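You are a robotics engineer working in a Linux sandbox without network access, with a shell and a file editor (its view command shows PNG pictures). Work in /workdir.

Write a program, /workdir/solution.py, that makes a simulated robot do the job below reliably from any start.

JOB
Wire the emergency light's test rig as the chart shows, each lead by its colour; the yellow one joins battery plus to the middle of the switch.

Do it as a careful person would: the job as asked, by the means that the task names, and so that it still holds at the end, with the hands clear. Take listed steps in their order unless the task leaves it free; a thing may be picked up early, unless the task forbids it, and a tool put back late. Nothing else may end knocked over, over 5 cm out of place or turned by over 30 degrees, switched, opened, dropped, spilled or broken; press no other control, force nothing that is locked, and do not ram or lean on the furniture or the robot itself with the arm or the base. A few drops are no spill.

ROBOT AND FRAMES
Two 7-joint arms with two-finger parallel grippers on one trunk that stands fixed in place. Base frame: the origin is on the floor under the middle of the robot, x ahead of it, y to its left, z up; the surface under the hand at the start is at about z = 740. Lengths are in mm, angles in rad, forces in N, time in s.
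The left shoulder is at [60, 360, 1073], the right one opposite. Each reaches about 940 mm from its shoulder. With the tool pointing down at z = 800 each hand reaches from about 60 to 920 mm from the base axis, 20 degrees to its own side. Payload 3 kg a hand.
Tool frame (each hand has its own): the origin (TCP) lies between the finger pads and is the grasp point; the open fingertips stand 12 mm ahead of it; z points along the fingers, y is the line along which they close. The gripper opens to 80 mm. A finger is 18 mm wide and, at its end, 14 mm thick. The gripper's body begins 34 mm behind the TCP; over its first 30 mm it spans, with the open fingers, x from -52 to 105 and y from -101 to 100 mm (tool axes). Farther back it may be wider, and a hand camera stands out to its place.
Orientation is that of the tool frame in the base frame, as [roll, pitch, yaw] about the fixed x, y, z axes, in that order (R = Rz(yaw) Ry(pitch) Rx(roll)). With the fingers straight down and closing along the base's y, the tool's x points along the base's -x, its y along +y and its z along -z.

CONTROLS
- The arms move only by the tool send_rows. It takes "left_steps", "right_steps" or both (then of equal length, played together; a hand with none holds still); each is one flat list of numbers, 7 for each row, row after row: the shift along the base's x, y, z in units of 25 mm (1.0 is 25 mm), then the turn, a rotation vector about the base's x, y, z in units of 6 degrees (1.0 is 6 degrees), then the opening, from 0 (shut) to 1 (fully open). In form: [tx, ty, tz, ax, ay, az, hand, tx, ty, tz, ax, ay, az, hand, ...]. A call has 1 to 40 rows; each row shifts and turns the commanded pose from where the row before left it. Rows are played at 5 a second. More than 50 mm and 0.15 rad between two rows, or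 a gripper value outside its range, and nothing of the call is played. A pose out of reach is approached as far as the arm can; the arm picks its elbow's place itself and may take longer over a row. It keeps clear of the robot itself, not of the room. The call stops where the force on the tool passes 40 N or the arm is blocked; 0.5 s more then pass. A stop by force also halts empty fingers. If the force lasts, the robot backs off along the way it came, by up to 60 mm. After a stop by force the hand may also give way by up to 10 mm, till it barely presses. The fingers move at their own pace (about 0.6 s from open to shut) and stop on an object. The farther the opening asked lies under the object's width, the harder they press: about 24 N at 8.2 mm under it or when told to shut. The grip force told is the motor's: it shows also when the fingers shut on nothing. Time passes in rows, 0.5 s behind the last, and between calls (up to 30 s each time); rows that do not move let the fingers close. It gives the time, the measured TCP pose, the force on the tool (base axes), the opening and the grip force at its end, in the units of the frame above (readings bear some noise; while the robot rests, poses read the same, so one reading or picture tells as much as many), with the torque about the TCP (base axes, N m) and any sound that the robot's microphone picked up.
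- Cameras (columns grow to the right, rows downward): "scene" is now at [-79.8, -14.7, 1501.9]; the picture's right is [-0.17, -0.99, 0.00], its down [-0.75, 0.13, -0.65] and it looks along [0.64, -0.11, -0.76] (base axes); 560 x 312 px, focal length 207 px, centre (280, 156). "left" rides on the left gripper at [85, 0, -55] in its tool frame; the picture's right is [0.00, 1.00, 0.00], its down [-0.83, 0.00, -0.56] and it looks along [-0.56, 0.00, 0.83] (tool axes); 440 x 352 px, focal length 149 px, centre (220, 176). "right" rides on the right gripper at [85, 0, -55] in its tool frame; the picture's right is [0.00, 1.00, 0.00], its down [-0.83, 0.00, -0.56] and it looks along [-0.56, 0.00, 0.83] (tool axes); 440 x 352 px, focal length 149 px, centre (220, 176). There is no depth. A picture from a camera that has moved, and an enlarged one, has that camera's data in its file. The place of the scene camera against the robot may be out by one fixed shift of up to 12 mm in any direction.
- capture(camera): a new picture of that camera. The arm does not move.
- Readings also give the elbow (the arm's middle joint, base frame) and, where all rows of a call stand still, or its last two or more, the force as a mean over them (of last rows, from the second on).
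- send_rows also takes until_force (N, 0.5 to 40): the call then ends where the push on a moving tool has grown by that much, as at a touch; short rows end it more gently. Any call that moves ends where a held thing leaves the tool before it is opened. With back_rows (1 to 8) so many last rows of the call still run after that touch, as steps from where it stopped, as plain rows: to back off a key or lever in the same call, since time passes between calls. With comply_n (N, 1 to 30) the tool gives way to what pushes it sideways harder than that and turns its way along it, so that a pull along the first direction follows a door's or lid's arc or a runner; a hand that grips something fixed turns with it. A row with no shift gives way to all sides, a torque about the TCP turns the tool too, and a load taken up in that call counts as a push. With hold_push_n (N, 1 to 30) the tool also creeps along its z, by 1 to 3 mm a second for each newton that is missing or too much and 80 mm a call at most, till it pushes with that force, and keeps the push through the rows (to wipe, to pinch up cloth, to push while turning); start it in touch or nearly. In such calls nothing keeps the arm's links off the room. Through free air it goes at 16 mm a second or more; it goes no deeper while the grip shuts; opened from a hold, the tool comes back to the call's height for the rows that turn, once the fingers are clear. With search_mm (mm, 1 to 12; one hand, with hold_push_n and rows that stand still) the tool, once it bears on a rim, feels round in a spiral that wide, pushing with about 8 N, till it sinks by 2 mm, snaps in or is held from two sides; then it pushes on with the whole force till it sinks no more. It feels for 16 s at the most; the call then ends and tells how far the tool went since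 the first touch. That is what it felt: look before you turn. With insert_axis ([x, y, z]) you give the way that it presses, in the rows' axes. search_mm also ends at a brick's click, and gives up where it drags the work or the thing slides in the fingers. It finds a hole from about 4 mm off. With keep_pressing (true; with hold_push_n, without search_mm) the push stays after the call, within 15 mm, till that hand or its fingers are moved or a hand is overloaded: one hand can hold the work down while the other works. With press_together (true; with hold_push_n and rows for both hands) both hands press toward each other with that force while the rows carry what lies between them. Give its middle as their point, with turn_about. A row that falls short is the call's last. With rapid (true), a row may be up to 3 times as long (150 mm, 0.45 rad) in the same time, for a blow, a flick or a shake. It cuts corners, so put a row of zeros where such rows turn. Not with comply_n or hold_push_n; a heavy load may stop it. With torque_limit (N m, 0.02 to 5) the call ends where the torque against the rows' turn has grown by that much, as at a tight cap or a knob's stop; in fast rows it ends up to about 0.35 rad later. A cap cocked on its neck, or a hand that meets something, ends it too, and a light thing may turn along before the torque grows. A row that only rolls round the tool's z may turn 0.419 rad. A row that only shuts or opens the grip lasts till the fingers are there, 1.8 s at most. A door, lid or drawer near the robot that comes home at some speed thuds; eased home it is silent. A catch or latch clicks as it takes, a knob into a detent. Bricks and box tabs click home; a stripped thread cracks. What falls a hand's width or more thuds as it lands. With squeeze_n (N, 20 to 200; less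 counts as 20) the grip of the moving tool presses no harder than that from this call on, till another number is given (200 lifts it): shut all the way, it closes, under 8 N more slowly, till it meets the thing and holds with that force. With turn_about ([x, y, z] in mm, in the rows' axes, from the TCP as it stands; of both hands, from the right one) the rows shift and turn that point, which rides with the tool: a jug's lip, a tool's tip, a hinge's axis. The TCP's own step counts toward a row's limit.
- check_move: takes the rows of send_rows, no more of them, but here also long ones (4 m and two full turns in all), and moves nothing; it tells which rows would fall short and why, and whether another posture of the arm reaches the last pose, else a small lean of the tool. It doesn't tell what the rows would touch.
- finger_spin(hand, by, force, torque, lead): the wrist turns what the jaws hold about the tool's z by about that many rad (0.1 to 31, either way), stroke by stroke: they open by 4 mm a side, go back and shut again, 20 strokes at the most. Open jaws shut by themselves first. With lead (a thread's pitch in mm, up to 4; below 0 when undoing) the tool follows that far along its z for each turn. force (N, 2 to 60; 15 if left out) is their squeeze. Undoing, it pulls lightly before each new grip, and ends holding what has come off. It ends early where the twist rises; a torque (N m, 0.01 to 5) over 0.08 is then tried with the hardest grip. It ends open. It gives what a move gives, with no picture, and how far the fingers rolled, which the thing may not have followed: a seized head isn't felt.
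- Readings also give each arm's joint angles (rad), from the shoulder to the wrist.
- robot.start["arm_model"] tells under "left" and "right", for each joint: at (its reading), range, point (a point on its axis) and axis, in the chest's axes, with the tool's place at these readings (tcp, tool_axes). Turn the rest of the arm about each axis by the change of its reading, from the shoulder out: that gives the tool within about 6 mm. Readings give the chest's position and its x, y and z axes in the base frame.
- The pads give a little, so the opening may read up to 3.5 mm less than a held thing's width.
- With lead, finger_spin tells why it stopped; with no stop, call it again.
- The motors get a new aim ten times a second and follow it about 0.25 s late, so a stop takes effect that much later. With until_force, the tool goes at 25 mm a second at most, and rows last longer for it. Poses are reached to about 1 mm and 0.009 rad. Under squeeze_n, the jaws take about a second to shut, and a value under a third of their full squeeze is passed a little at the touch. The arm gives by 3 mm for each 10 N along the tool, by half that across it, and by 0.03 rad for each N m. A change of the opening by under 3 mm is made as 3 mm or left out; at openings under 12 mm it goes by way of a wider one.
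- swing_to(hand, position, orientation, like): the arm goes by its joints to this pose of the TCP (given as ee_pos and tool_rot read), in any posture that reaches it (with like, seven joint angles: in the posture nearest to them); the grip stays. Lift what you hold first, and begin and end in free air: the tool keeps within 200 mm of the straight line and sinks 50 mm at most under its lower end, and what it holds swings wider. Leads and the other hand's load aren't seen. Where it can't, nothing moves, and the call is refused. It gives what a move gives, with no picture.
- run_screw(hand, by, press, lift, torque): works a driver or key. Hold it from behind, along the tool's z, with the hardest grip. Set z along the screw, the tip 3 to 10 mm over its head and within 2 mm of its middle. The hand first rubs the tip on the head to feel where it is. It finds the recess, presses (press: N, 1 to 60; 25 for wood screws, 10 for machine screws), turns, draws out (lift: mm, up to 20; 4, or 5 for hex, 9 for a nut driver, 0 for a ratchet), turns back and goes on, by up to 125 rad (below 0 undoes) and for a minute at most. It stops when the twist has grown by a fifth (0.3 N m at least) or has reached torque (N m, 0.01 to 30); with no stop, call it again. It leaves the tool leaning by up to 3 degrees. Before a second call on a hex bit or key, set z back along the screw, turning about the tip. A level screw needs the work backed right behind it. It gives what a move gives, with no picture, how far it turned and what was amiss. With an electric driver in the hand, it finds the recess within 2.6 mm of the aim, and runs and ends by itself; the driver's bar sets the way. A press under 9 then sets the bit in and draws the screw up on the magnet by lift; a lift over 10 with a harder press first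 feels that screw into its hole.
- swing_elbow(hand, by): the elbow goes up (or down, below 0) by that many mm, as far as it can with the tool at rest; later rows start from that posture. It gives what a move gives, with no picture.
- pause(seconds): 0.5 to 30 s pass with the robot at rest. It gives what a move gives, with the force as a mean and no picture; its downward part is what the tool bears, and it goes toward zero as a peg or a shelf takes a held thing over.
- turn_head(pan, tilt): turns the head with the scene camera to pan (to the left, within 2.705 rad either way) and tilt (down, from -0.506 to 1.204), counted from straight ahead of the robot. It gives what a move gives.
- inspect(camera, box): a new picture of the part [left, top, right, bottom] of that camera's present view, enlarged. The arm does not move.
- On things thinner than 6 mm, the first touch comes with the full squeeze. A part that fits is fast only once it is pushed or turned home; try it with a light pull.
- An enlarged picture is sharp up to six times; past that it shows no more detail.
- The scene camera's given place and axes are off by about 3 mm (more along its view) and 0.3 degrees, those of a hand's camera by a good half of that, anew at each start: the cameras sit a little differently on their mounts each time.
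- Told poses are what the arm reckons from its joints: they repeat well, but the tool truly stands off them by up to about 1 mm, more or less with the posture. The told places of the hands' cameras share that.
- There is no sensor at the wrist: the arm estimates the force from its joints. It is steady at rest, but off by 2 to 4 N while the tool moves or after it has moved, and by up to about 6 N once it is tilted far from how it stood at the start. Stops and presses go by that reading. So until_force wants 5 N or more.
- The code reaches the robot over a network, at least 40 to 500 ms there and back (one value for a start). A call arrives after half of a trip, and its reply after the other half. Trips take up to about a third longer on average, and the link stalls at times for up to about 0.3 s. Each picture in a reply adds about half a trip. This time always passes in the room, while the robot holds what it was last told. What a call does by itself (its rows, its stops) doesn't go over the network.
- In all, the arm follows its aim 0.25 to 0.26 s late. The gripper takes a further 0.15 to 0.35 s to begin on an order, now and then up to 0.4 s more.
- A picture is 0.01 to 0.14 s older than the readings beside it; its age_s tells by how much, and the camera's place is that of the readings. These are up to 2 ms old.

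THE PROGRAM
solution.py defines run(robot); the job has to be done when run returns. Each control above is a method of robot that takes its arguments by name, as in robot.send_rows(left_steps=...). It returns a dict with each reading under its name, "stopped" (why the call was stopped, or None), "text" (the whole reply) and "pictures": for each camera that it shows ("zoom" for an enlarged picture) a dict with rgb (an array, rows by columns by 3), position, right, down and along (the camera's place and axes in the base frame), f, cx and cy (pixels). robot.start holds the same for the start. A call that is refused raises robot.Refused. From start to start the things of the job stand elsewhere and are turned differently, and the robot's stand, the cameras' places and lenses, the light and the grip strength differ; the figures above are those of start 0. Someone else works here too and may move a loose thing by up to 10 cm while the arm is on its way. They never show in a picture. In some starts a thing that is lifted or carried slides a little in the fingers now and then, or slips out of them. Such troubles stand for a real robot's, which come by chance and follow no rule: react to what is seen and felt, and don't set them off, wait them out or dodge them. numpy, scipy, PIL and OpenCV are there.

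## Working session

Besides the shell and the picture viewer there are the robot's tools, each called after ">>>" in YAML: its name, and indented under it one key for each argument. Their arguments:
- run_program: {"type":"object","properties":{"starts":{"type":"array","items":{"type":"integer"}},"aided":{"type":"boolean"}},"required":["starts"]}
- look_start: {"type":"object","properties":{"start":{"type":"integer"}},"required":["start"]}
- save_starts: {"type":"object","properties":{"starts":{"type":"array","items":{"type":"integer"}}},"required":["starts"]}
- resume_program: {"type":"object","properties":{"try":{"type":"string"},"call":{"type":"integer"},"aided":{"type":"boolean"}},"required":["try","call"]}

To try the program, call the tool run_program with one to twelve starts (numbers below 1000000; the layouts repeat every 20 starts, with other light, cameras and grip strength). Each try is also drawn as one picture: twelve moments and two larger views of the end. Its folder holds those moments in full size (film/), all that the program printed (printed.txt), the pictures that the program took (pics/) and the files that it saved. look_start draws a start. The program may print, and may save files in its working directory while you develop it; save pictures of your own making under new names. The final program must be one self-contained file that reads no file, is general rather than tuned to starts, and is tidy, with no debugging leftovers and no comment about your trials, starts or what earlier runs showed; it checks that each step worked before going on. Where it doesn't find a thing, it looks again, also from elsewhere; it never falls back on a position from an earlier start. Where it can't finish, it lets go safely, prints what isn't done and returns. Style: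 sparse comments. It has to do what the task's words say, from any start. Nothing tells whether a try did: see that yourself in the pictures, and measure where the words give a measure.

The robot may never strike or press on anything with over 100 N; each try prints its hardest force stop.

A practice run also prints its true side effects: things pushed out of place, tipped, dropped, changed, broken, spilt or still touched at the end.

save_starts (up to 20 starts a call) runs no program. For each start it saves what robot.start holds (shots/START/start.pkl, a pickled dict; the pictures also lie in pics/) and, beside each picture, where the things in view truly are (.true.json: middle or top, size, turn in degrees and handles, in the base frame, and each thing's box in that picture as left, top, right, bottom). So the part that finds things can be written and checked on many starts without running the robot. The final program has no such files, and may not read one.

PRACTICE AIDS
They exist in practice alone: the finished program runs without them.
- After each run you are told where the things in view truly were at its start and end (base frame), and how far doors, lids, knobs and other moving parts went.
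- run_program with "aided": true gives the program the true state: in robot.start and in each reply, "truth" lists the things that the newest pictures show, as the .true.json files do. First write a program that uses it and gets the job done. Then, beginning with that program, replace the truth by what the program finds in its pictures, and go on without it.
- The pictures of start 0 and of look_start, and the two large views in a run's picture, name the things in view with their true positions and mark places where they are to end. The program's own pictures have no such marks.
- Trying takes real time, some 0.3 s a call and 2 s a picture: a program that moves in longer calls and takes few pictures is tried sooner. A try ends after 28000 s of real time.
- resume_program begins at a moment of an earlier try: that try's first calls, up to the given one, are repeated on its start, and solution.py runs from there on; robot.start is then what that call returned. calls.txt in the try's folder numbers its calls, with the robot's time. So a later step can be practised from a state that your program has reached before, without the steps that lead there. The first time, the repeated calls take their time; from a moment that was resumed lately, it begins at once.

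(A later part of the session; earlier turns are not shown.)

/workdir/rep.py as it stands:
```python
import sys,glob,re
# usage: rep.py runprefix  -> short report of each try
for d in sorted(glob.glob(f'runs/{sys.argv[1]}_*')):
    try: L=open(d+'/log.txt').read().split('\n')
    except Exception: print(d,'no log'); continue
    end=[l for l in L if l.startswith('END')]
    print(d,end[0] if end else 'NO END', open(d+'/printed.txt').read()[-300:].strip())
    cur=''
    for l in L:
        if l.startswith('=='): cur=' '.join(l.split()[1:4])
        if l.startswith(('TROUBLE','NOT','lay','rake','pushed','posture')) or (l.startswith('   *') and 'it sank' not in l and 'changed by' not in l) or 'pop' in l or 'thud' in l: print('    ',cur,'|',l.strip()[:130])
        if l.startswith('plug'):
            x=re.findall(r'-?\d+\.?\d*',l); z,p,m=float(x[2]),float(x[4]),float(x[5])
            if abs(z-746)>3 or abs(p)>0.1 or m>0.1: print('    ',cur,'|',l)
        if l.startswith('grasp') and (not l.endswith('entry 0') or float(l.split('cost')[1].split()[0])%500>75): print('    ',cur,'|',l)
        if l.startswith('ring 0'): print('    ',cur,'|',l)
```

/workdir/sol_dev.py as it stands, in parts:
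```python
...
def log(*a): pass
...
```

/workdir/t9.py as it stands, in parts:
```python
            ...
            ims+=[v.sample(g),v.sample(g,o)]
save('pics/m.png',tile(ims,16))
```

>>> run_program:
  starts: [23,24,25,26,27,28,29,30,31,32]

```text
start 23: the program ran to its end; ended at 565 s after 307 calls; force stops 0; side effects: none; picture: runs/011_start23/film.png
truly, at the start (base frame, mm): white patch lead middle [398.0, 453.0, 742.0]; white plug middle [501.0, 416.0, 746.0], turned -123.0 degrees; white plug middle [475.0, 376.0, 746.0], turned -123.0 degrees; red patch lead middle [302.0, 357.0, 743.0]; red plug middle [376.0, 370.0, 746.0], turned -99.0 degrees; red plug middle [369.0, 323.0, 746.0], turned -99.0 degrees; black patch lead middle [360.0, 295.0, 743.0]; black plug middle [441.0, 288.0, 746.0], turned -119.0 degrees; black plug middle [418.0, 246.0, 746.0], turned -119.0 degrees; blue patch lead middle [385.0, 130.0, 743.0]; blue plug middle [446.0, 172.0, 746.0], turned -74.0 degrees; blue plug middle [460.0, 126.0, 746.0], turned -75.0 degrees; purple patch lead middle [400.0, 71.0, 743.0]; purple plug middle [475.0, 66.0, 746.0], turned -113.0 degrees; purple plug middle [456.0, 22.0, 746.0], turned -113.0 degrees; black patch lead middle [342.0, -101.0, 743.0]
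truly, at the end (base frame, mm): white patch lead middle [430.0, 119.0, 759.0]; white plug middle [523.0, 214.0, 776.0], turned -91.0 degrees; white plug middle [523.0, 26.0, 776.0], turned -90.0 degrees; red patch lead middle [507.0, 265.0, 787.0]; red plug middle [522.0, 324.0, 776.0], turned -89.0 degrees; red plug middle [522.0, 277.0, 776.0], turned -86.0 degrees; black patch lead middle [505.0, 270.0, 787.0]; black plug middle [521.0, 355.0, 776.0], turned -87.0 degrees; black plug middle [523.0, 246.0, 776.0], turned -89.0 degrees; blue patch lead middle [453.0, 160.0, 770.0]; blue plug middle [523.0, 182.0, 776.0], turned -90.0 degrees; blue plug middle [523.0, 136.0, 776.0], turned -90.0 degrees; purple patch lead middle [454.0, 31.0, 768.0]; purple plug middle [523.0, 71.0, 777.0], turned -87.0 degrees; purple plug middle [523.0, -6.0, 776.0], turned -90.0 degrees; black patch lead middle [453.0, -60.0, 771.0]
Not done: the black lead is not plugged into relay 85.

start 24: the program ran to its end; ended at 593 s after 325 calls; force stops 0; side effects: none; picture: runs/011_start24/film.png
truly, at the start (base frame, mm): white patch lead middle [509.0, 269.0, 742.0]; white plug middle [617.0, 252.0, 746.0], turned -112.0 degrees; white plug middle [599.0, 207.0, 746.0], turned -112.0 degrees; red patch lead middle [480.0, 142.0, 743.0]; red plug middle [554.0, 153.0, 746.0], turned -101.0 degrees; red plug middle [545.0, 105.0, 746.0], turned -101.0 degrees; black patch lead middle [451.0, 12.0, 743.0]; black plug middle [525.0, 41.0, 746.0], turned -87.0 degrees; black plug middle [528.0, -7.0, 746.0], turned -87.0 degrees; blue patch lead middle [560.0, -85.0, 743.0]; blue plug middle [601.0, -23.0, 746.0], turned -52.0 degrees; blue plug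 middle [631.0, -61.0, 746.0], turned -52.0 degrees; purple patch lead middle [496.0, -219.0, 743.0]; purple plug middle [547.0, -165.0, 746.0], turned -62.0 degrees; purple plug middle [569.0, -207.0, 746.0], turned -62.0 degrees; black patch lead middle [470.0, -309.0, 743.0]
truly, at the end (base frame, mm): white patch lead middle [578.0, -81.0, 759.0]; white plug middle [672.0, 14.0, 775.0], turned -89.0 degrees; white plug middle [673.0, -174.0, 776.0], turned -90.0 degrees; red patch lead middle [629.0, 77.0, 771.0]; red plug middle [673.0, 124.0, 776.0], turned -90.0 degrees; red plug middle [673.0, 79.0, 776.0], turned -92.0 degrees; black patch lead middle [640.0, 76.0, 764.0]; black plug middle [673.0, 155.0, 776.0], turned -87.0 degrees; black plug middle [652.0, 67.0, 746.0], turned -94.0 degrees; blue patch lead middle [603.0, -41.0, 770.0]; blue plug middle [673.0, -18.0, 776.0], turned -90.0 degrees; blue plug middle [673.0, -64.0, 776.0], turned -90.0 degrees; purple patch lead middle [605.0, -165.0, 766.0]; purple plug middle [673.0, -128.0, 776.0], turned -90.0 degrees; purple plug middle [673.0, -206.0, 776.0], turned -90.0 degrees; black patch lead middle [603.0, -261.0, 770.0]
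Not done: the black lead is not plugged into relay 85.

start 25: the program ran to its end; ended at 392 s after 234 calls; force stops 0; side effects: none; picture: runs/011_start25/film.png
truly, at the start (base frame, mm): white patch lead middle [348.0, 335.0, 742.0]; white plug middle [437.0, 398.0, 746.0], turned -67.0 degrees; white plug middle [456.0, 354.0, 746.0], turned -67.0 degrees; red patch lead middle [368.0, 278.0, 743.0]; red plug middle [436.0, 309.0, 746.0], turned -84.0 degrees; red plug middle [441.0, 261.0, 746.0], turned -84.0 degrees; black patch lead middle [409.0, 127.0, 743.0]; black plug middle [484.0, 155.0, 746.0], turned -87.0 degrees; black plug middle [487.0, 107.0, 746.0], turned -87.0 degrees; blue patch lead middle [310.0, 44.0, 743.0]; blue plug middle [369.0, 90.0, 746.0], turned -71.0 degrees; blue plug middle [385.0, 45.0, 746.0], turned -71.0 degrees; purple patch lead middle [411.0, -132.0, 743.0]; purple plug middle [477.0, -96.0, 746.0], turned -80.0 degrees; purple plug middle [485.0, -143.0, 746.0], turned -80.0 degrees; black patch lead middle [259.0, -104.0, 743.0]
truly, at the end (base frame, mm): white patch lead middle [430.0, 69.0, 758.0]; white plug middle [523.0, 164.0, 776.0], turned -90.0 degrees; white plug middle [523.0, -25.0, 776.0], turned -89.0 degrees; red patch lead middle [453.0, 250.0, 771.0]; red plug middle [523.0, 274.0, 776.0], turned -90.0 degrees; red plug middle [523.0, 228.0, 776.0], turned -90.0 degrees; black patch lead middle [452.0, 250.0, 765.0]; black plug middle [523.0, 306.0, 776.0], turned -89.0 degrees; black plug middle [523.0, 196.0, 776.0], turned -90.0 degrees; blue patch lead middle [453.0, 109.0, 770.0]; blue plug middle [523.0, 132.0, 776.0], turned -90.0 degrees; blue plug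 middle [523.0, 85.0, 776.0], turned -89.0 degrees; purple patch lead middle [507.0, -29.0, 795.0]; purple plug middle [522.0, 22.0, 775.0], turned -89.0 degrees; purple plug middle [522.0, -56.0, 776.0], turned -90.0 degrees; black patch lead middle [452.0, -112.0, 772.0]

start 26: the program ran to its end; ended at 396 s after 224 calls; force stops 0; side effects: none; picture: runs/011_start26/film.png
truly, at the start (base frame, mm): white patch lead middle [340.0, 400.0, 742.0]; white plug middle [447.0, 421.0, 746.0], turned -92.0 degrees; white plug middle [445.0, 373.0, 746.0], turned -92.0 degrees; red patch lead middle [419.0, 246.0, 743.0]; red plug middle [471.0, 300.0, 746.0], turned -63.0 degrees; red plug middle [493.0, 258.0, 746.0], turned -63.0 degrees; black patch lead middle [428.0, 187.0, 743.0]; black plug middle [503.0, 214.0, 746.0], turned -88.0 degrees; black plug middle [505.0, 166.0, 746.0], turned -88.0 degrees; blue patch lead middle [369.0, 69.0, 743.0]; blue plug middle [442.0, 84.0, 746.0], turned -97.0 degrees; blue plug middle [436.0, 36.0, 746.0], turned -97.0 degrees; purple patch lead middle [466.0, -34.0, 743.0]; purple plug middle [514.0, 23.0, 746.0], turned -59.0 degrees; purple plug middle [539.0, -18.0, 746.0], turned -59.0 degrees; black patch lead middle [451.0, -102.0, 743.0]
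truly, at the end (base frame, mm): white patch lead middle [479.0, 71.0, 760.0]; white plug middle [573.0, 165.0, 777.0], turned -91.0 degrees; white plug middle [573.0, -24.0, 776.0], turned -90.0 degrees; red patch lead middle [503.0, 250.0, 767.0]; red plug middle [573.0, 274.0, 776.0], turned -90.0 degrees; red plug middle [573.0, 228.0, 775.0], turned -90.0 degrees; black patch lead middle [502.0, 251.0, 768.0]; black plug middle [573.0, 306.0, 777.0], turned -90.0 degrees; black plug middle [573.0, 196.0, 776.0], turned -90.0 degrees; blue patch lead middle [503.0, 110.0, 770.0]; blue plug middle [573.0, 132.0, 776.0], turned -90.0 degrees; blue plug middle [573.0, 86.0, 776.0], turned -90.0 degrees; purple patch lead middle [505.0, -18.0, 768.0]; purple plug middle [573.0, 22.0, 776.0], turned -89.0 degrees; purple plug middle [573.0, -56.0, 776.0], turned -90.0 degrees; black patch lead middle [503.0, -110.0, 770.0]

start 27: the program ran to its end; ended at 379 s after 225 calls; force stops 0; side effects: none; picture: runs/011_start27/film.png
truly, at the start (base frame, mm): white patch lead middle [514.0, 438.0, 742.0]; white plug middle [620.0, 465.0, 746.0], turned -89.0 degrees; white plug middle [621.0, 417.0, 746.0], turned -89.0 degrees; red patch lead middle [566.0, 379.0, 743.0]; red plug middle [639.0, 360.0, 746.0], turned -124.0 degrees; red plug middle [612.0, 320.0, 746.0], turned -124.0 degrees; black patch lead middle [515.0, 231.0, 743.0]; black plug middle [584.0, 271.0, 746.0], turned -77.0 degrees; black plug middle [595.0, 224.0, 746.0], turned -77.0 degrees; blue patch lead middle [555.0, 80.0, 743.0]; blue plug middle [612.0, 129.0, 746.0], turned -68.0 degrees; blue plug middle [630.0, 84.0, 746.0], turned -68.0 degrees;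 purple patch lead middle [604.0, 35.0, 743.0]; purple plug middle [675.0, 32.0, 746.0], turned -109.0 degrees; purple plug middle [659.0, -13.0, 746.0], turned -109.0 degrees; black patch lead middle [489.0, 17.0, 743.0]
truly, at the end (base frame, mm): white patch lead middle [629.0, 119.0, 760.0]; white plug middle [723.0, 214.0, 776.0], turned -90.0 degrees; white plug middle [723.0, 26.0, 776.0], turned -90.0 degrees; red patch lead middle [653.0, 300.0, 772.0]; red plug middle [723.0, 324.0, 777.0], turned -89.0 degrees; red plug middle [723.0, 278.0, 776.0], turned -90.0 degrees; black patch lead middle [652.0, 302.0, 768.0]; black plug middle [723.0, 356.0, 776.0], turned -90.0 degrees; black plug middle [723.0, 246.0, 776.0], turned -90.0 degrees; blue patch lead middle [653.0, 159.0, 771.0]; blue plug middle [723.0, 182.0, 776.0], turned -90.0 degrees; blue plug middle [723.0, 136.0, 776.0], turned -90.0 degrees; purple patch lead middle [657.0, 36.0, 768.0]; purple plug middle [723.0, 72.0, 776.0], turned -90.0 degrees; purple plug middle [723.0, -6.0, 776.0], turned -90.0 degrees; black patch lead middle [653.0, -61.0, 771.0]

start 28: the program ran to its end; ended at 535 s after 282 calls; force stops 0; side effects: none; picture: runs/011_start28/film.png
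truly, at the start (base frame, mm): white patch lead middle [434.0, 354.0, 742.0]; white plug middle [521.0, 410.0, 746.0], turned -60.0 degrees; white plug middle [545.0, 369.0, 746.0], turned -60.0 degrees; red patch lead middle [295.0, 282.0, 743.0]; red plug middle [362.0, 315.0, 746.0], turned -83.0 degrees; red plug middle [368.0, 267.0, 746.0], turned -83.0 degrees; black patch lead middle [367.0, 224.0, 743.0]; black plug middle [441.0, 255.0, 746.0], turned -85.0 degrees; black plug middle [445.0, 207.0, 746.0], turned -85.0 degrees; blue patch lead middle [346.0, 86.0, 743.0]; blue plug middle [415.0, 115.0, 746.0], turned -86.0 degrees; blue plug middle [418.0, 67.0, 746.0], turned -86.0 degrees; purple patch lead middle [402.0, 22.0, 743.0]; purple plug middle [477.0, 19.0, 746.0], turned -111.0 degrees; purple plug middle [459.0, -26.0, 746.0], turned -111.0 degrees; black patch lead middle [395.0, -95.0, 743.0]
truly, at the end (base frame, mm): white patch lead middle [459.0, 66.0, 770.0]; white plug middle [523.0, 164.0, 775.0], turned -90.0 degrees; white plug middle [523.0, -24.0, 776.0], turned -90.0 degrees; red patch lead middle [453.0, 247.0, 771.0]; red plug middle [523.0, 274.0, 776.0], turned -89.0 degrees; red plug middle [523.0, 228.0, 776.0], turned -90.0 degrees; black patch lead middle [451.0, 244.0, 773.0]; black plug middle [523.0, 305.0, 776.0], turned -87.0 degrees; black plug middle [523.0, 196.0, 776.0], turned -90.0 degrees; blue patch lead middle [452.0, 110.0, 778.0]; blue plug middle [523.0, 132.0, 776.0], turned -90.0 degrees; blue plug middle [523.0, 86.0, 776.0], turned -90.0 degrees; purple patch lead middle [454.0, -16.0, 773.0]; purple plug middle [523.0, 22.0, 776.0], turned -90.0 degrees; purple plug middle [523.0, -56.0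, 776.0], turned -90.0 degrees; black patch lead middle [453.0, -110.0, 771.0]

start 29: the program ran to its end; ended at 674 s after 351 calls; force stops 0; side effects: none; picture: runs/011_start29/film.png
truly, at the start (base frame, mm): white patch lead middle [569.0, 308.0, 743.0]; white plug middle [655.0, 375.0, 746.0], turned -65.0 degrees; white plug middle [676.0, 332.0, 746.0], turned -65.0 degrees; red patch lead middle [565.0, 265.0, 743.0]; red plug middle [637.0, 283.0, 746.0], turned -94.0 degrees; red plug middle [633.0, 235.0, 746.0], turned -94.0 degrees; black patch lead middle [537.0, 123.0, 743.0]; black plug middle [613.0, 148.0, 746.0], turned -90.0 degrees; black plug middle [613.0, 100.0, 746.0], turned -89.0 degrees; blue patch lead middle [517.0, 50.0, 743.0]; blue plug middle [592.0, 42.0, 746.0], turned -115.0 degrees; blue plug middle [571.0, -2.0, 746.0], turned -115.0 degrees; purple patch lead middle [551.0, -62.0, 743.0]; purple plug middle [625.0, -53.0, 746.0], turned -102.0 degrees; purple plug middle [615.0, -100.0, 746.0], turned -102.0 degrees; black patch lead middle [425.0, -130.0, 743.0]
truly, at the end (base frame, mm): white patch lead middle [597.0, 185.0, 750.0]; white plug middle [673.0, 114.0, 776.0], turned -90.0 degrees; white plug middle [687.0, 315.0, 747.0], turned 136.0 degrees; red patch lead middle [598.0, 205.0, 753.0]; red plug middle [654.0, 267.0, 746.0], turned -61.0 degrees; red plug middle [673.0, 178.0, 776.0], turned -90.0 degrees; black patch lead middle [603.0, 201.0, 761.0]; black plug middle [673.0, 256.0, 775.0], turned -89.0 degrees; black plug middle [673.0, 146.0, 776.0], turned -90.0 degrees; blue patch lead middle [603.0, 60.0, 769.0]; blue plug middle [673.0, 82.0, 776.0], turned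 -90.0 degrees; blue plug middle [673.0, 36.0, 775.0], turned -87.0 degrees; purple patch lead middle [604.0, -66.0, 769.0]; purple plug middle [673.0, -28.0, 776.0], turned -90.0 degrees; purple plug middle [673.0, -106.0, 776.0], turned -91.0 degrees; black patch lead middle [603.0, -162.0, 771.0]
Not done: the red lead is not plugged into 12 V +.
Not done: the white lead is not plugged into lamp A+.

start 30: the program ran to its end; ended at 369 s after 224 calls; force stops 0; side effects: none; picture: runs/011_start30/film.png
truly, at the start (base frame, mm): white patch lead middle [367.0, 382.0, 742.0]; white plug middle [452.0, 451.0, 746.0], turned -64.0 degrees; white plug middle [473.0, 408.0, 746.0], turned -64.0 degrees; red patch lead middle [460.0, 320.0, 743.0]; red plug middle [532.0, 339.0, 746.0], turned -94.0 degrees; red plug middle [529.0, 291.0, 746.0], turned -94.0 degrees; black patch lead middle [460.0, 215.0, 743.0]; black plug middle [537.0, 235.0, 746.0], turned -93.0 degrees; black plug middle [534.0, 187.0, 746.0], turned -93.0 degrees; blue patch lead middle [468.0, 51.0, 743.0]; blue plug middle [524.0, 46.0, 746.0], turned -91.0 degrees; blue plug middle [523.0, -3.0, 746.0], turned -91.0 degrees; purple patch lead middle [372.0, 35.0, 743.0]; purple plug middle [446.0, 42.0, 746.0], turned -103.0 degrees; purple plug middle [435.0, -4.0, 746.0], turned -103.0 degrees; black patch lead middle [466.0, -96.0, 743.0]
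truly, at the end (base frame, mm): white patch lead middle [479.0, 119.0, 760.0]; white plug middle [573.0, 214.0, 776.0], turned -90.0 degrees; white plug middle [573.0, 26.0, 776.0], turned -90.0 degrees; red patch lead middle [502.0, 300.0, 772.0]; red plug middle [573.0, 324.0, 777.0], turned -89.0 degrees; red plug middle [573.0, 278.0, 776.0], turned -89.0 degrees; black patch lead middle [502.0, 301.0, 767.0]; black plug middle [573.0, 356.0, 776.0], turned -90.0 degrees; black plug middle [573.0, 246.0, 776.0], turned -90.0 degrees; blue patch lead middle [516.0, 185.0, 768.0]; blue plug middle [573.0, 182.0, 776.0], turned -90.0 degrees; blue plug middle [573.0, 136.0, 777.0], turned -90.0 degrees; purple patch lead middle [505.0, 33.0, 767.0]; purple plug middle [573.0, 72.0, 776.0], turned -90.0 degrees; purple plug middle [573.0, -6.0, 776.0], turned -90.0 degrees; black patch lead middle [503.0, -60.0, 772.0]

start 31: the program ran to its end; ended at 384 s after 237 calls; force stops 0; side effects: none; picture: runs/011_start31/film.png
truly, at the start (base frame, mm): white patch lead middle [391.0, 299.0, 742.0]; white plug middle [497.0, 321.0, 746.0], turned -87.0 degrees; white plug middle [496.0, 273.0, 746.0], turned -94.0 degrees; red patch lead middle [406.0, 239.0, 743.0]; red plug middle [480.0, 233.0, 746.0], turned -111.0 degrees; red plug middle [462.0, 190.0, 746.0], turned -114.0 degrees; black patch lead middle [426.0, 142.0, 743.0]; black plug middle [505.0, 141.0, 746.0], turned -109.0 degrees; black plug middle [490.0, 95.0, 746.0], turned -109.0 degrees; blue patch lead middle [437.0, 39.0, 743.0]; blue plug middle [511.0, 47.0, 746.0], turned -102.0 degrees; blue plug middle [501.0, 0.0, 746.0], turned -102.0 degrees; purple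 patch lead middle [472.0, -134.0, 743.0]; purple plug middle [528.0, -139.0, 746.0], turned -92.0 degrees; purple plug middle [527.0, -187.0, 746.0], turned -92.0 degrees; black patch lead middle [359.0, -134.0, 743.0]
truly, at the end (base frame, mm): white patch lead middle [480.0, 21.0, 758.0]; white plug middle [573.0, 114.0, 776.0], turned -90.0 degrees; white plug middle [573.0, -74.0, 776.0], turned -90.0 degrees; red patch lead middle [503.0, 201.0, 770.0]; red plug middle [573.0, 224.0, 776.0], turned -90.0 degrees; red plug middle [573.0, 178.0, 776.0], turned -90.0 degrees; black patch lead middle [502.0, 202.0, 767.0]; black plug middle [573.0, 256.0, 776.0], turned -90.0 degrees; black plug middle [573.0, 146.0, 776.0], turned -90.0 degrees; blue patch lead middle [503.0, 60.0, 771.0]; blue plug middle [573.0, 82.0, 776.0], turned -90.0 degrees; blue plug middle [573.0, 36.0, 776.0], turned -90.0 degrees; purple patch lead middle [517.0, -47.0, 761.0]; purple plug middle [573.0, -28.0, 776.0], turned -90.0 degrees; purple plug middle [573.0, -106.0, 776.0], turned -90.0 degrees; black patch lead middle [503.0, -161.0, 770.0]

start 32: the program ran to its end; ended at 655 s after 377 calls; force stops 0; side effects: wr coil a on the floor; wr coil b on the floor; picture: runs/011_start32/film.png
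truly, at the start (base frame, mm): white patch lead middle [390.0, 233.0, 742.0]; white plug middle [473.0, 304.0, 746.0], turned -63.0 degrees; white plug middle [495.0, 261.0, 746.0], turned -63.0 degrees; red patch lead middle [515.0, 122.0, 743.0]; red plug middle [574.0, 166.0, 746.0], turned -70.0 degrees; red plug middle [590.0, 121.0, 746.0], turned -70.0 degrees; black patch lead middle [457.0, 21.0, 745.0]; black plug middle [507.0, 83.0, 746.0], turned -55.0 degrees; black plug middle [534.0, 43.0, 746.0], turned -55.0 degrees; blue patch lead middle [455.0, -33.0, 744.0]; blue plug middle [524.0, -8.0, 747.0], turned -90.0 degrees; blue plug middle [527.0, -55.0, 746.0], turned -88.0 degrees; purple patch lead middle [393.0, -110.0, 743.0]; purple plug middle [465.0, -87.0, 746.0], turned -91.0 degrees; purple plug middle [464.0, -135.0, 746.0], turned -91.0 degrees; black patch lead middle [508.0, -213.0, 743.0]
truly, at the end (base frame, mm): white patch lead middle [529.0, -30.0, 759.0]; white plug middle [623.0, 64.0, 776.0], turned -90.0 degrees; white plug middle [623.0, -124.0, 776.0], turned -90.0 degrees; red patch lead middle [554.0, 162.0, 778.0]; red plug middle [623.0, 175.0, 777.0], turned -91.0 degrees; red plug middle [623.0, 128.0, 776.0], turned -91.0 degrees; black patch lead middle [556.0, 548.0, 6.0]; black plug middle [560.0, 629.0, 6.0], turned -56.0 degrees; black plug middle [594.0, 579.0, 6.0], turned -136.0 degrees; blue patch lead middle [599.0, -10.0, 772.0]; blue plug middle [619.0, 31.0, 775.0], turned 94.0 degrees; blue plug middle [623.0, -14.0, 776.0], turned -88.0 degrees; purple patch lead middle [555.0, -118.0, 767.0]; purple plug middle [623.0, -78.0, 777.0], turned -89.0 degrees; purple plug middle [623.0, -156.0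, 776.0], turned -90.0 degrees; black patch lead middle [552.0, -213.0, 771.0]
Not done: the black lead is not plugged into 12 V -.
Not done: the black lead is not plugged into relay 85.
```

```bash
cd /workdir && python rep.py 011
```

```text
runs/011_start23 END 13 [0, 7, 0, 0, 0, 1, 0] Not done: the black lead is not plugged into relay 85.
     187.6 black 0 | plug [-167.76   96.04] 742.3 yaw -0.52 pitch 0.04 misfit 0.05
     212.8 black 3 | * 243.1 snap None
     212.8 black 3 | pushed [-124.99   14.55] -0.7
     247.7 red 2 | posture [ -77.   451.  1354.9] [ -66.9  362.2 1374. ] [-66.8, 362.8, 1374.0]
     273.4 red 1 | posture [ -38.2  262.9 1369.1] [ -66.9  362.2 1374. ] [-67.0, 360.9, 1374.1]
     329.9 white 4 | grasp left [413.42 280.39 754.2 ] 1.27 rev False direct True cost 38.39 op 24.0 entry -24
     329.9 white 4 | pushed [-94.09  16.78] -0.4
     329.9 white 4 | pushed [-93.19  15.18] -1.4
     329.9 white 4 | lay down [-90. 140.] 0.0
     329.9 white 4 | TROUBLE the plug did not go into relay 87a
     411.5 white 4 | posture [ -42.2  279.  1371.9] [ -66.9  362.2 1374. ] [-67.0, 360.0, 1374.1]
     470.6 yellow 13 | NOT FOUND [Lead(colour='black', sockets=(0, 3), span=180)]
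     470.6 yellow 13 | NOT FOUND [Lead(colour='black', sockets=(0, 3), span=180)]
     470.6 yellow 13 | NOT FOUND [Lead(colour='black', sockets=(0, 3), span=180)]
     470.6 yellow 13 | NOT FOUND [Lead(colour='black', sockets=(0, 3), span=180)]
     470.6 yellow 13 | NOT FOUND [Lead(colour='black', sockets=(0, 3), span=180)]
     470.6 yellow 13 | NOT FOUND [Lead(colour='black', sockets=(0, 3), span=180)]
     470.6 yellow 13 | NOT FOUND [Lead(colour='black', sockets=(0, 3), span=180)]
runs/011_start24 END 13 [0, 7, 0, 0, 0, 1, 0] Not done: the black lead is not plugged into relay 85.
     64.5 purple 8 | * 103.8 snap None
     64.5 purple 8 | pushed [47.4   8.81] 1.5
     216.6 black 12 | posture [ -31.9 -248.9 1365.9] [ -65.9 -357.9 1374. ] [-67.0, -356.9, 1374.2]
     243.7 black 0 | posture [ -48.   295.1 1374. ] [ -69.   372.9 1373. ] [-67.9, 371.0, 1373.0]
     273.5 black 3 | posture [ -76.2  443.1 1358. ] [ -69.   372.9 1373. ] [-67.9, 372.0, 1373.1]
     357.5 white 9 | lay down [ 40. 150.] 0.0
     407.0 white 4 | grasp left [548.86 108.24 756.2 ] 1.52 rev False direct True cost 53.26 op 24.0 entry 36
     407.0 white 4 | pushed [-93.91  12.45] -1.2
     407.0 white 4 | * 450.5 pop None
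     450.5 black 3 | plug [-144.52   35.3 ] 746.0 yaw 1.03 pitch 0.0 misfit 0.28
     450.5 black 3 | rake -125.66 22.62
     468.7 black 3 | plug [-152.49   75.23] 744.16 yaw 0.18 pitch -0.02 misfit 0.18
     468.7 black 3 | grasp left [613.68  73.03 756.2 ] 0.18 rev False direct True cost 81.21 op 24.0 entry -36
     468.7 black 3 | TROUBLE the fingers did not shut on a plug alone
     496.4 black 3 | TROUBLE the black plug is no longer where it was
     517.1 black 3 | TROUBLE the black plug is no longer where it was
     538.6 black 3 | TROUBLE the black plug is no longer where it was
     538.6 black 3 | posture [ -74.   449.  1357.2] [ -69.   372.9 1373. ] [-66.0, 371.9, 1374.0]
     563.4 black 3 | TROUBLE the black plug is no longer where it was
     583.1 black 3 | TROUBLE the black plug is no longer where it was
runs/011_start25 END 14 [0, 0, 0, 0, 0, 0, 0] 
     34.4 purple 10 | pushed [125.37  21.  ] 1.2
     116.7 black 0 | pushed [-236.71   15.82] 0.0
     196.9 blue 6 | pushed [-16.41  15.76] 0.4
     255.1 black 11 | grasp right [414.72 -49.76 754.2 ] 1.33 rev False direct True cost 32.33 op 24.0 entry -12
     279.8 white 9 | pushed [93.88 18.68] 0.7
     279.8 white 9 | posture [ -76.   435.8 1360. ] [ -65.   354.  1374.8] [-65.9, 356.1, 1373.9]
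     317.2 white 4 | posture [  -7.   196.8 1348. ] [ -65.   354.  1374.8] [-65.9, 354.0, 1374.1]
runs/011_start26 END 14 [0, 0, 0, 0, 0, 0, 0] 
     306.9 yellow 13 | posture [ -54.2 -314.  1375.9] [ -71.1 -390.  1371.1] [-72.0, -392.0, 1370.0]
runs/011_start27 END 14 [0, 0, 0, 0, 0, 0, 0] 
     165.1 black 12 | posture [ -66.8 -364.9 1373.9] [ -78.1 -434.1 1359.9] [-77.9, -432.0, 1360.0]
     324.1 white 9 | posture [ -77.   431.1 1360.9] [ -66.   354.1 1374. ] [-64.9, 354.1, 1375.1]
runs/011_start28 END 14 [0, 0, 0, 1, 0, 3, 0] 
     40.8 black 12 | posture [ -55.1 -318.  1376.1] [ -75.  -411.  1365.9] [-74.1, -407.0, 1366.8]
     68.9 purple 10 | pushed [126.82  23.18] -2.1
     68.9 purple 10 | pushed [126.22  21.08] -1.1
     68.9 purple 10 | pushed [126.42  22.08] -5.7
     68.9 purple 10 | lay down [130. 120.] 0.0
     68.9 purple 10 | TROUBLE the plug did not go into lamp B+
     252.2 red 2 | posture [ -77.   433.1 1360. ] [ -65.8  363.  1374.2] [-66.2, 362.0, 1374.1]
     280.0 red 1 | posture [   4.1  178.9 1339. ] [ -65.8  363.  1374.2] [-68.0, 362.0, 1373.0]
     362.8 white 9 | rake -292.13 20
     411.8 yellow 13 | posture [  60.1 -113.1 1286.8] [ -75.  -411.  1365.9] [-72.1, -405.9, 1367.9]
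     443.0 white 9 | rake -292.82 20
     487.6 white 9 | rake -279.07 33.83
runs/011_start29 END 12 [7, 0, 0, 0, 0, 7, 0] Not done: the red lead is not plugged into 12 V +.
Not done: the white lead is not plugged into lamp A+.
     40.4 red 1 | grasp left [643.77 280.35 756.2 ] 0.19 rev False direct True cost 78.47 op 23.0 entry -36
     40.4 red 1 | TROUBLE the fingers met something above the plug
     54.3 red 1 | grasp left [643.93 280.66 756.2 ] 0.2 rev False direct True cost 80.19 op 23.0 entry -36
     54.3 red 1 | TROUBLE the fingers met something above the plug
     219.2 blue 6 | pushed [-14.6   18.15] -2.2
     219.2 blue 6 | posture [ -78.1  457.  1353.1] [ -64.   355.1 1375. ] [-65.9, 357.1, 1374.0]
     314.3 red 1 | grasp left [643.56 280.97 756.2 ] 0.24 rev False direct True cost 116.15 op 23.0 entry -36
     314.3 red 1 | TROUBLE the fingers met something above the plug
     314.3 red 1 | posture [ -75.   430.  1362.1] [ -64.   355.1 1375. ] [-64.0, 354.9, 1374.9]
     343.5 yellow 7 | * 388.4 snap None
     343.5 yellow 7 | pushed [15.6  11.83] 0.2
     421.0 white 9 | rake -300.14 20
     439.1 red 1 | grasp left [643.98 281.21 756.2 ] 0.02 rev False direct True cost 126.28 op 27.0 entry -36
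     439.1 red 1 | TROUBLE the fingers met something above the plug
     460.6 white 9 | rake -299.26 20
     479.4 red 1 | grasp left [643.89 281.02 756.2 ] 0.04 rev False direct True cost 128.81 op 27.0 entry -36
     479.4 red 1 | TROUBLE the fingers met something above the plug
     537.1 white 9 | rake -284.19 20
     537.1 white 9 | posture [ -77.   431.1 1360.9] [ -64.   355.1 1375. ] [-65.1, 355.0, 1375.0]
     556.9 white 9 | rake -284.29 20
     574.2 white 9 | rake -284.26 20
     592.3 red 1 | grasp left [645.57 262.43 756.2 ] 0.02 rev False direct True cost 111.2 op 27.0 entry -24
     592.3 red 1 | TROUBLE the fingers met something above the plug
     616.4 white 9 | rake -284.16 20
     634.9 red 1 | grasp left [647.41 261.47 756.2 ] 0.02 rev False direct True cost 121.23 op 32.0 entry -24
     634.9 red 1 | TROUBLE the fingers met something above the plug
     655.8 white 9 | rake -284.03 20
     655.8 white 9 | posture [ -76.9  425.  1362. ] [ -64.   355.1 1375. ] [-65.1, 354.0, 1375.0]
runs/011_start30 END 14 [0, 0, 0, 0, 0, 0, 0] 
     38.5 black 12 | plug [231.98  47.  ] 741.97 yaw -0.46 pitch 0.05 misfit 0.03
     134.4 black 3 | posture [ -75.   433.9 1360.9] [ -63.1  345.8 1374.9] [-62.1, 346.9, 1376.0]
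runs/011_start31 END 14 [0, 0, 0, 1, 0, 0, 0] 
     38.6 purple 10 | TROUBLE the fingers met something above the plug
     50.5 purple 10 | grasp right [ 464.52 -109.82  754.2 ] -1.08 rev False direct True cost 36.43 op 24.0 entry 12
     198.4 blue 6 | grasp left [506.73   6.58 756.2 ] -0.55 rev False direct True cost 66.74 op 28.0 entry -24
     248.8 black 3 | posture [ -79.1  438.8 1358. ] [ -66.9  367.9 1373.9] [-68.0, 367.9, 1373.0]
     273.6 yellow 7 | posture [ -77.1 -441.  1357.9] [ -68.9 -368.9 1373. ] [-68.0, -368.0, 1372.9]
     327.1 white 9 | grasp left [495.29 273.09 754.2 ] -0.08 rev False direct True cost 40.23 op 24.0 entry -12
     357.9 white 4 | grasp left [437.48 179.09 754.2 ] 1.37 rev False direct True cost 33.99 op 24.0 entry -12
runs/011_start32 END 12 [1, 7, 2, 0, 0, 0, 0] Not done: the black lead is not plugged into 12 V -.
Not done: the black lead is not plugged into relay 85.
     206.6 blue 5 | plug [-103.66   28.2 ] 753.36 yaw -0.42 pitch -0.54 misfit 0.05
     206.6 blue 5 | grasp left [602.57  77.15 764.53] -0.17 rev False direct False cost 560.67 op 28.0 entry -36
     206.6 blue 5 | lay down [-70. 140.] 0.0
     206.6 blue 5 | * 222.6 pop None
     206.6 blue 5 | * 230.6 thud, thud None
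     206.6 blue 5 | posture [ -78.8  445.1 1355.9] [ -64.9  360.1 1374.9] [-67.0, 359.0, 1374.2]
     232.2 black 3 | pushed [-125.67   21.47] 1.0
     232.2 black 3 | pushed [-125.67   21.27] 1.9
     232.2 black 3 | posture [ -78.1  433.8 1359.9] [ -64.9  360.1 1374.9] [-67.0, 360.1, 1374.1]
     292.7 blue 5 | * 305.5 pop None
     292.7 blue 5 | * 321.4 thud None
     321.4 red 2 | plug [-124.01   41.57] 750.61 yaw -0.33 pitch -0.34 misfit 0.02
     321.4 red 2 | lay down [-150.  150.] 0.0
     321.4 red 2 | * 335.9 pop None
     321.4 red 2 | * 343.3 pop, pop, thud, thud None
     369.6 blue 6 | plug [-185.32  186.29] 750.06 yaw 2.44 pitch 0.19 misfit 0.03
     369.6 blue 6 | lay down [-20. 160.] 0.0
     369.6 blue 6 | posture [ -77.9 -509.  1328.9] [ -65.9 -362.  1373.9] [-67.0, -361.2, 1373.9]
     423.7 purple 8 | posture [ -76.8 -435.1 1359.9] [ -65.9 -362.  1373.9] [-66.1, -362.3, 1373.9]
     507.2 white 4 | posture [ -76.8 -433.  1360.9] [ -65.9 -362.  1373.9] [-65.9, -362.2, 1374.0]
     564.3 yellow 13 | NOT FOUND [Lead(colour='black', sockets=(0, 3), span=180)]
     564.3 yellow 13 | NOT FOUND [Lead(colour='black', sockets=(0, 3), span=180)]
     564.3 yellow 13 | NOT FOUND [Lead(colour='black', sockets=(0, 3), span=180)]
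     564.3 yellow 13 | posture [ -76.  439. 1359.] [ -64.9  360.1 1374.9] [-64.9, 359.1, 1375.0]
     564.3 yellow 13 | NOT FOUND [Lead(colour='black', sockets=(0, 3), span=180)]
     564.3 yellow 13 | NOT FOUND [Lead(colour='black', sockets=(0, 3), span=180)]
     564.3 yellow 13 | NOT FOUND [Lead(colour='black', sockets=(0, 3), span=180)]
     564.3 yellow 13 | NOT FOUND [Lead(colour='black', sockets=(0, 3), span=180)]
```

```bash
cd /workdir && cat > seq.py <<'E'
import sys,cv2,numpy as np,re
# usage: seq.py run cols scale t0 t1 [all]  -> overview pictures (or all pictures) between two times
d,cols,sc,t0,t1=sys.argv[1],int(sys.argv[2]),float(sys.argv[3]),float(sys.argv[4]),float(sys.argv[5]); al=len(sys.argv)>6
L=open(f'runs/{d}/log.txt').read().split('\n'); t=0; items=[]
for k,l in enumerate(L):
    nxt=L[k+1] if k+1<len(L) else ''
    if l.startswith('=='): t=float(l.split()[1])
    if 'pic s' in l:
        ov=nxt.startswith(('==','NOT'))
        tt=float(nxt.split()[1]) if nxt.startswith('==') else t
        if t0<=tt<=t1 and (ov or al):
            im=cv2.imread(f'runs/{d}/{l.split()[1]}.jpg')
            if im.shape[1]>600 and not (al and sys.argv[6]=='paint'): im=im[:,:im.shape[1]//2]
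            if ov and not al: im=im[10:290,30:530]
            im=cv2.resize(im,None,fx=sc,fy=sc,interpolation=cv2.INTER_AREA if sc<1 else cv2.INTER_CUBIC)
            cv2.putText(im,l.split()[1]+' '+(' '.join(nxt.split()[1:4]) if ov else ''),(3,13),0,.45,(0,255,255),1); items.append(im)
h=max(i.shape[0] for i in items);w=max(i.shape[1] for i in items)
M=np.zeros((-(-len(items)//cols)*h,cols*w,3),np.uint8)
for k,i in enumerate(items): r,c=divmod(k,cols); M[r*h:r*h+i.shape[0],c*w:c*w+i.shape[1]]=i
cv2.imwrite('pics/m.png',M)
E
python seq.py 011_start32 4 0.9 0 400; cp pics/m.png pics/m2.png; python seq.py 011_start23 4 0.9 150 480; sed -i "s/'pushed','posture'/'pushed'/" rep.py
```

```text
(no output)
```

View /workdir/pics/m2.png

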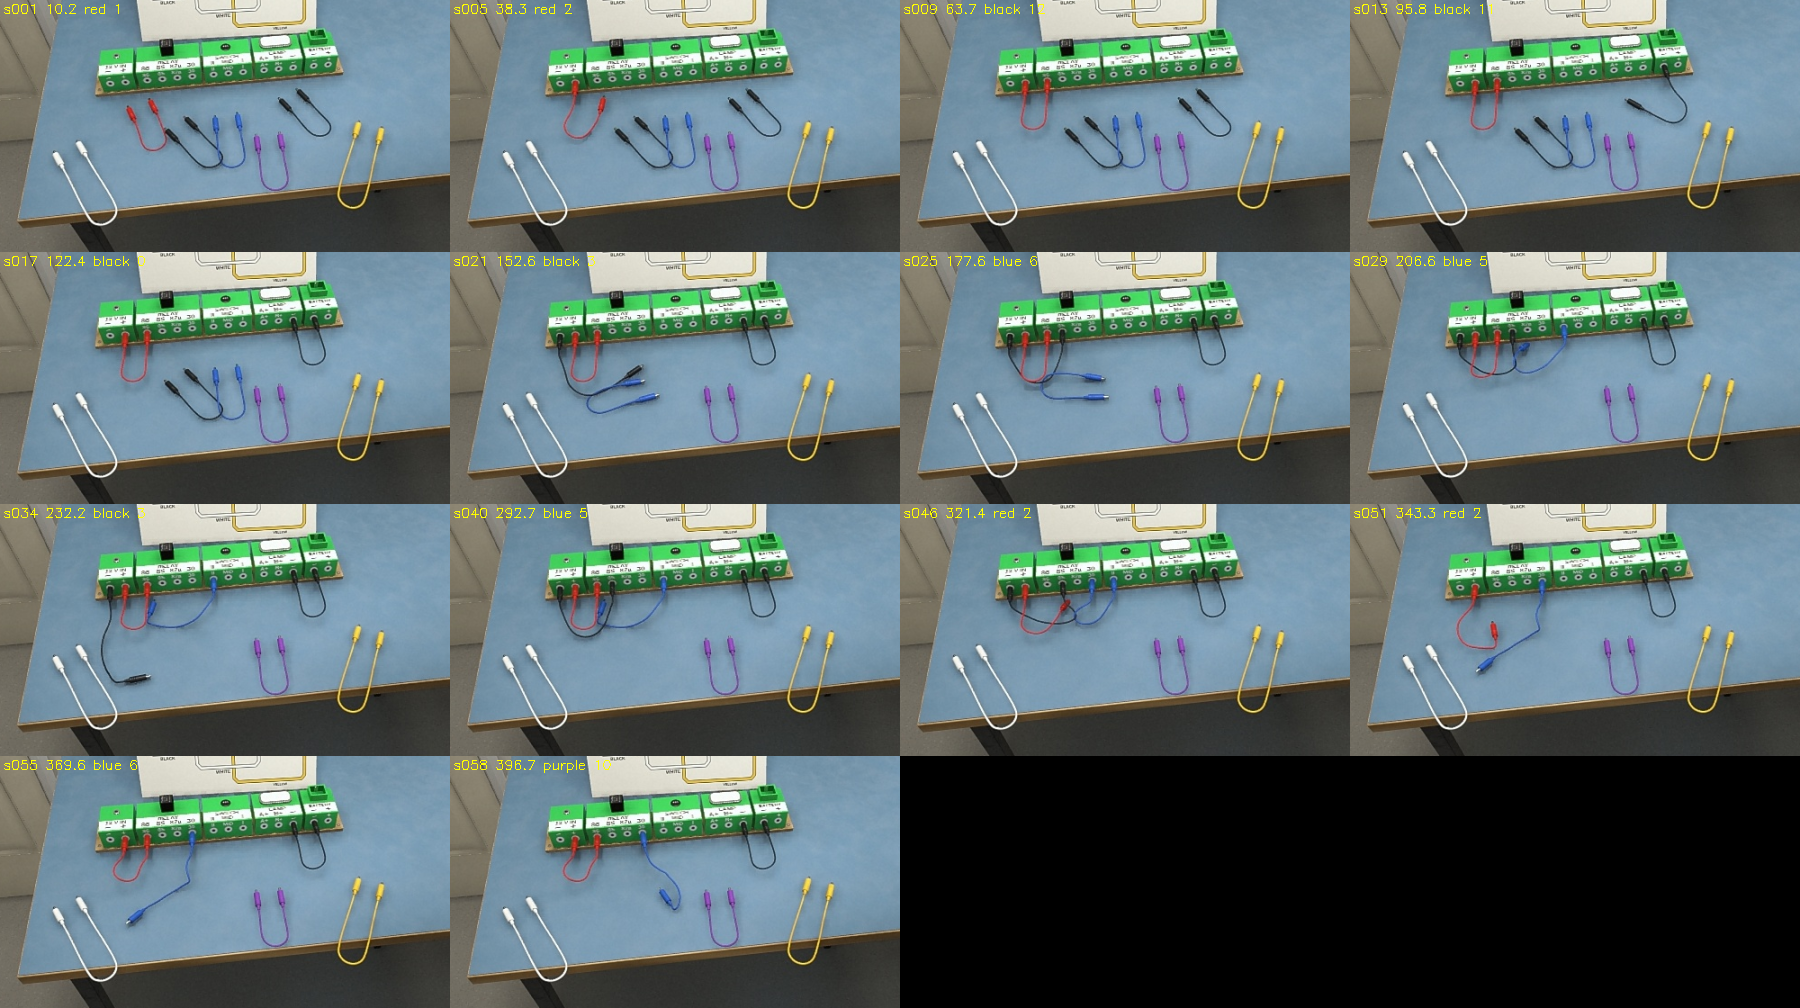

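View /workdir/pics/m.png

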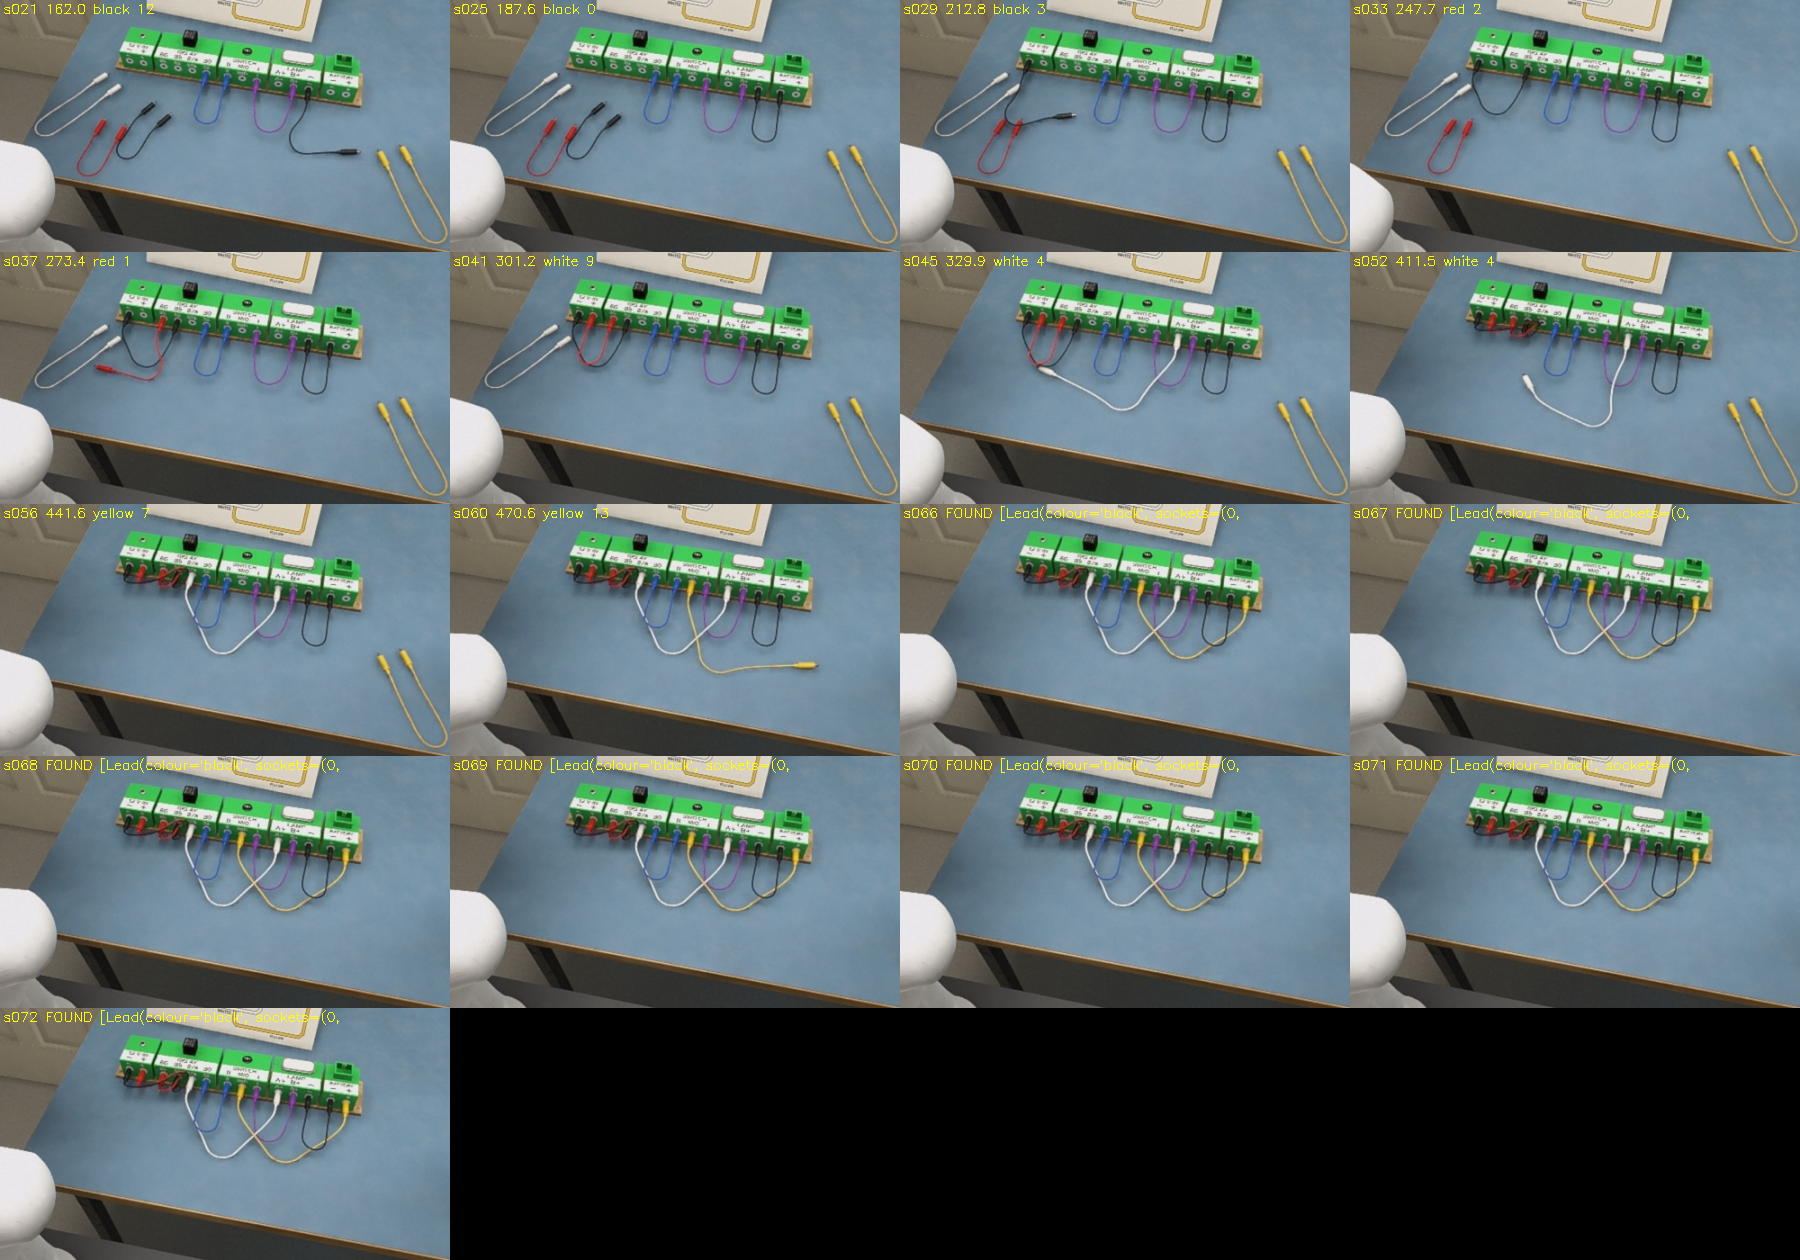

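```bash
cd /workdir && python seq.py 011_start24 4 0.9 240 500; cp pics/m.png pics/m2.png; python seq.py 011_start29 4 0.9 0 60 all; cp pics/m.png pics/m3.png;  python seq.py 011_start29 4 0.9 395 480; python - <<'E'
import cv2,numpy as np
I=[cv2.imread(f'/workdir/pics/{n}.png') for n in ('m2','m3','m')]; w=max(i.shape[1] for i in I)
cv2.imwrite('/workdir/pics/m.png',np.vstack([np.pad(i,((0,0),(0,w-i.shape[1]),(0,0))) for i in I]))
E
grep -A8 "^== 40.4" runs/011_start29/log.txt | cut -c1-160
```

```text
== 40.4 red 1 [-259.92   48.21] yaw 0.45
  pic s006
  pic s007
plug [-259.91   47.34] 746.79 yaw 0.44 pitch 0.0 misfit 0.02
grasp left [643.77 280.35 756.2 ] 0.19 rev False direct True cost 78.47 op 23.0 entry -36
down [608.4 273.  758.3] [-1.2  1.1  7. ] 22.8
TROUBLE the fingers met something above the plug
  pic s008
== 54.3 red 1 [-260.22   48.35] yaw 0.46
```

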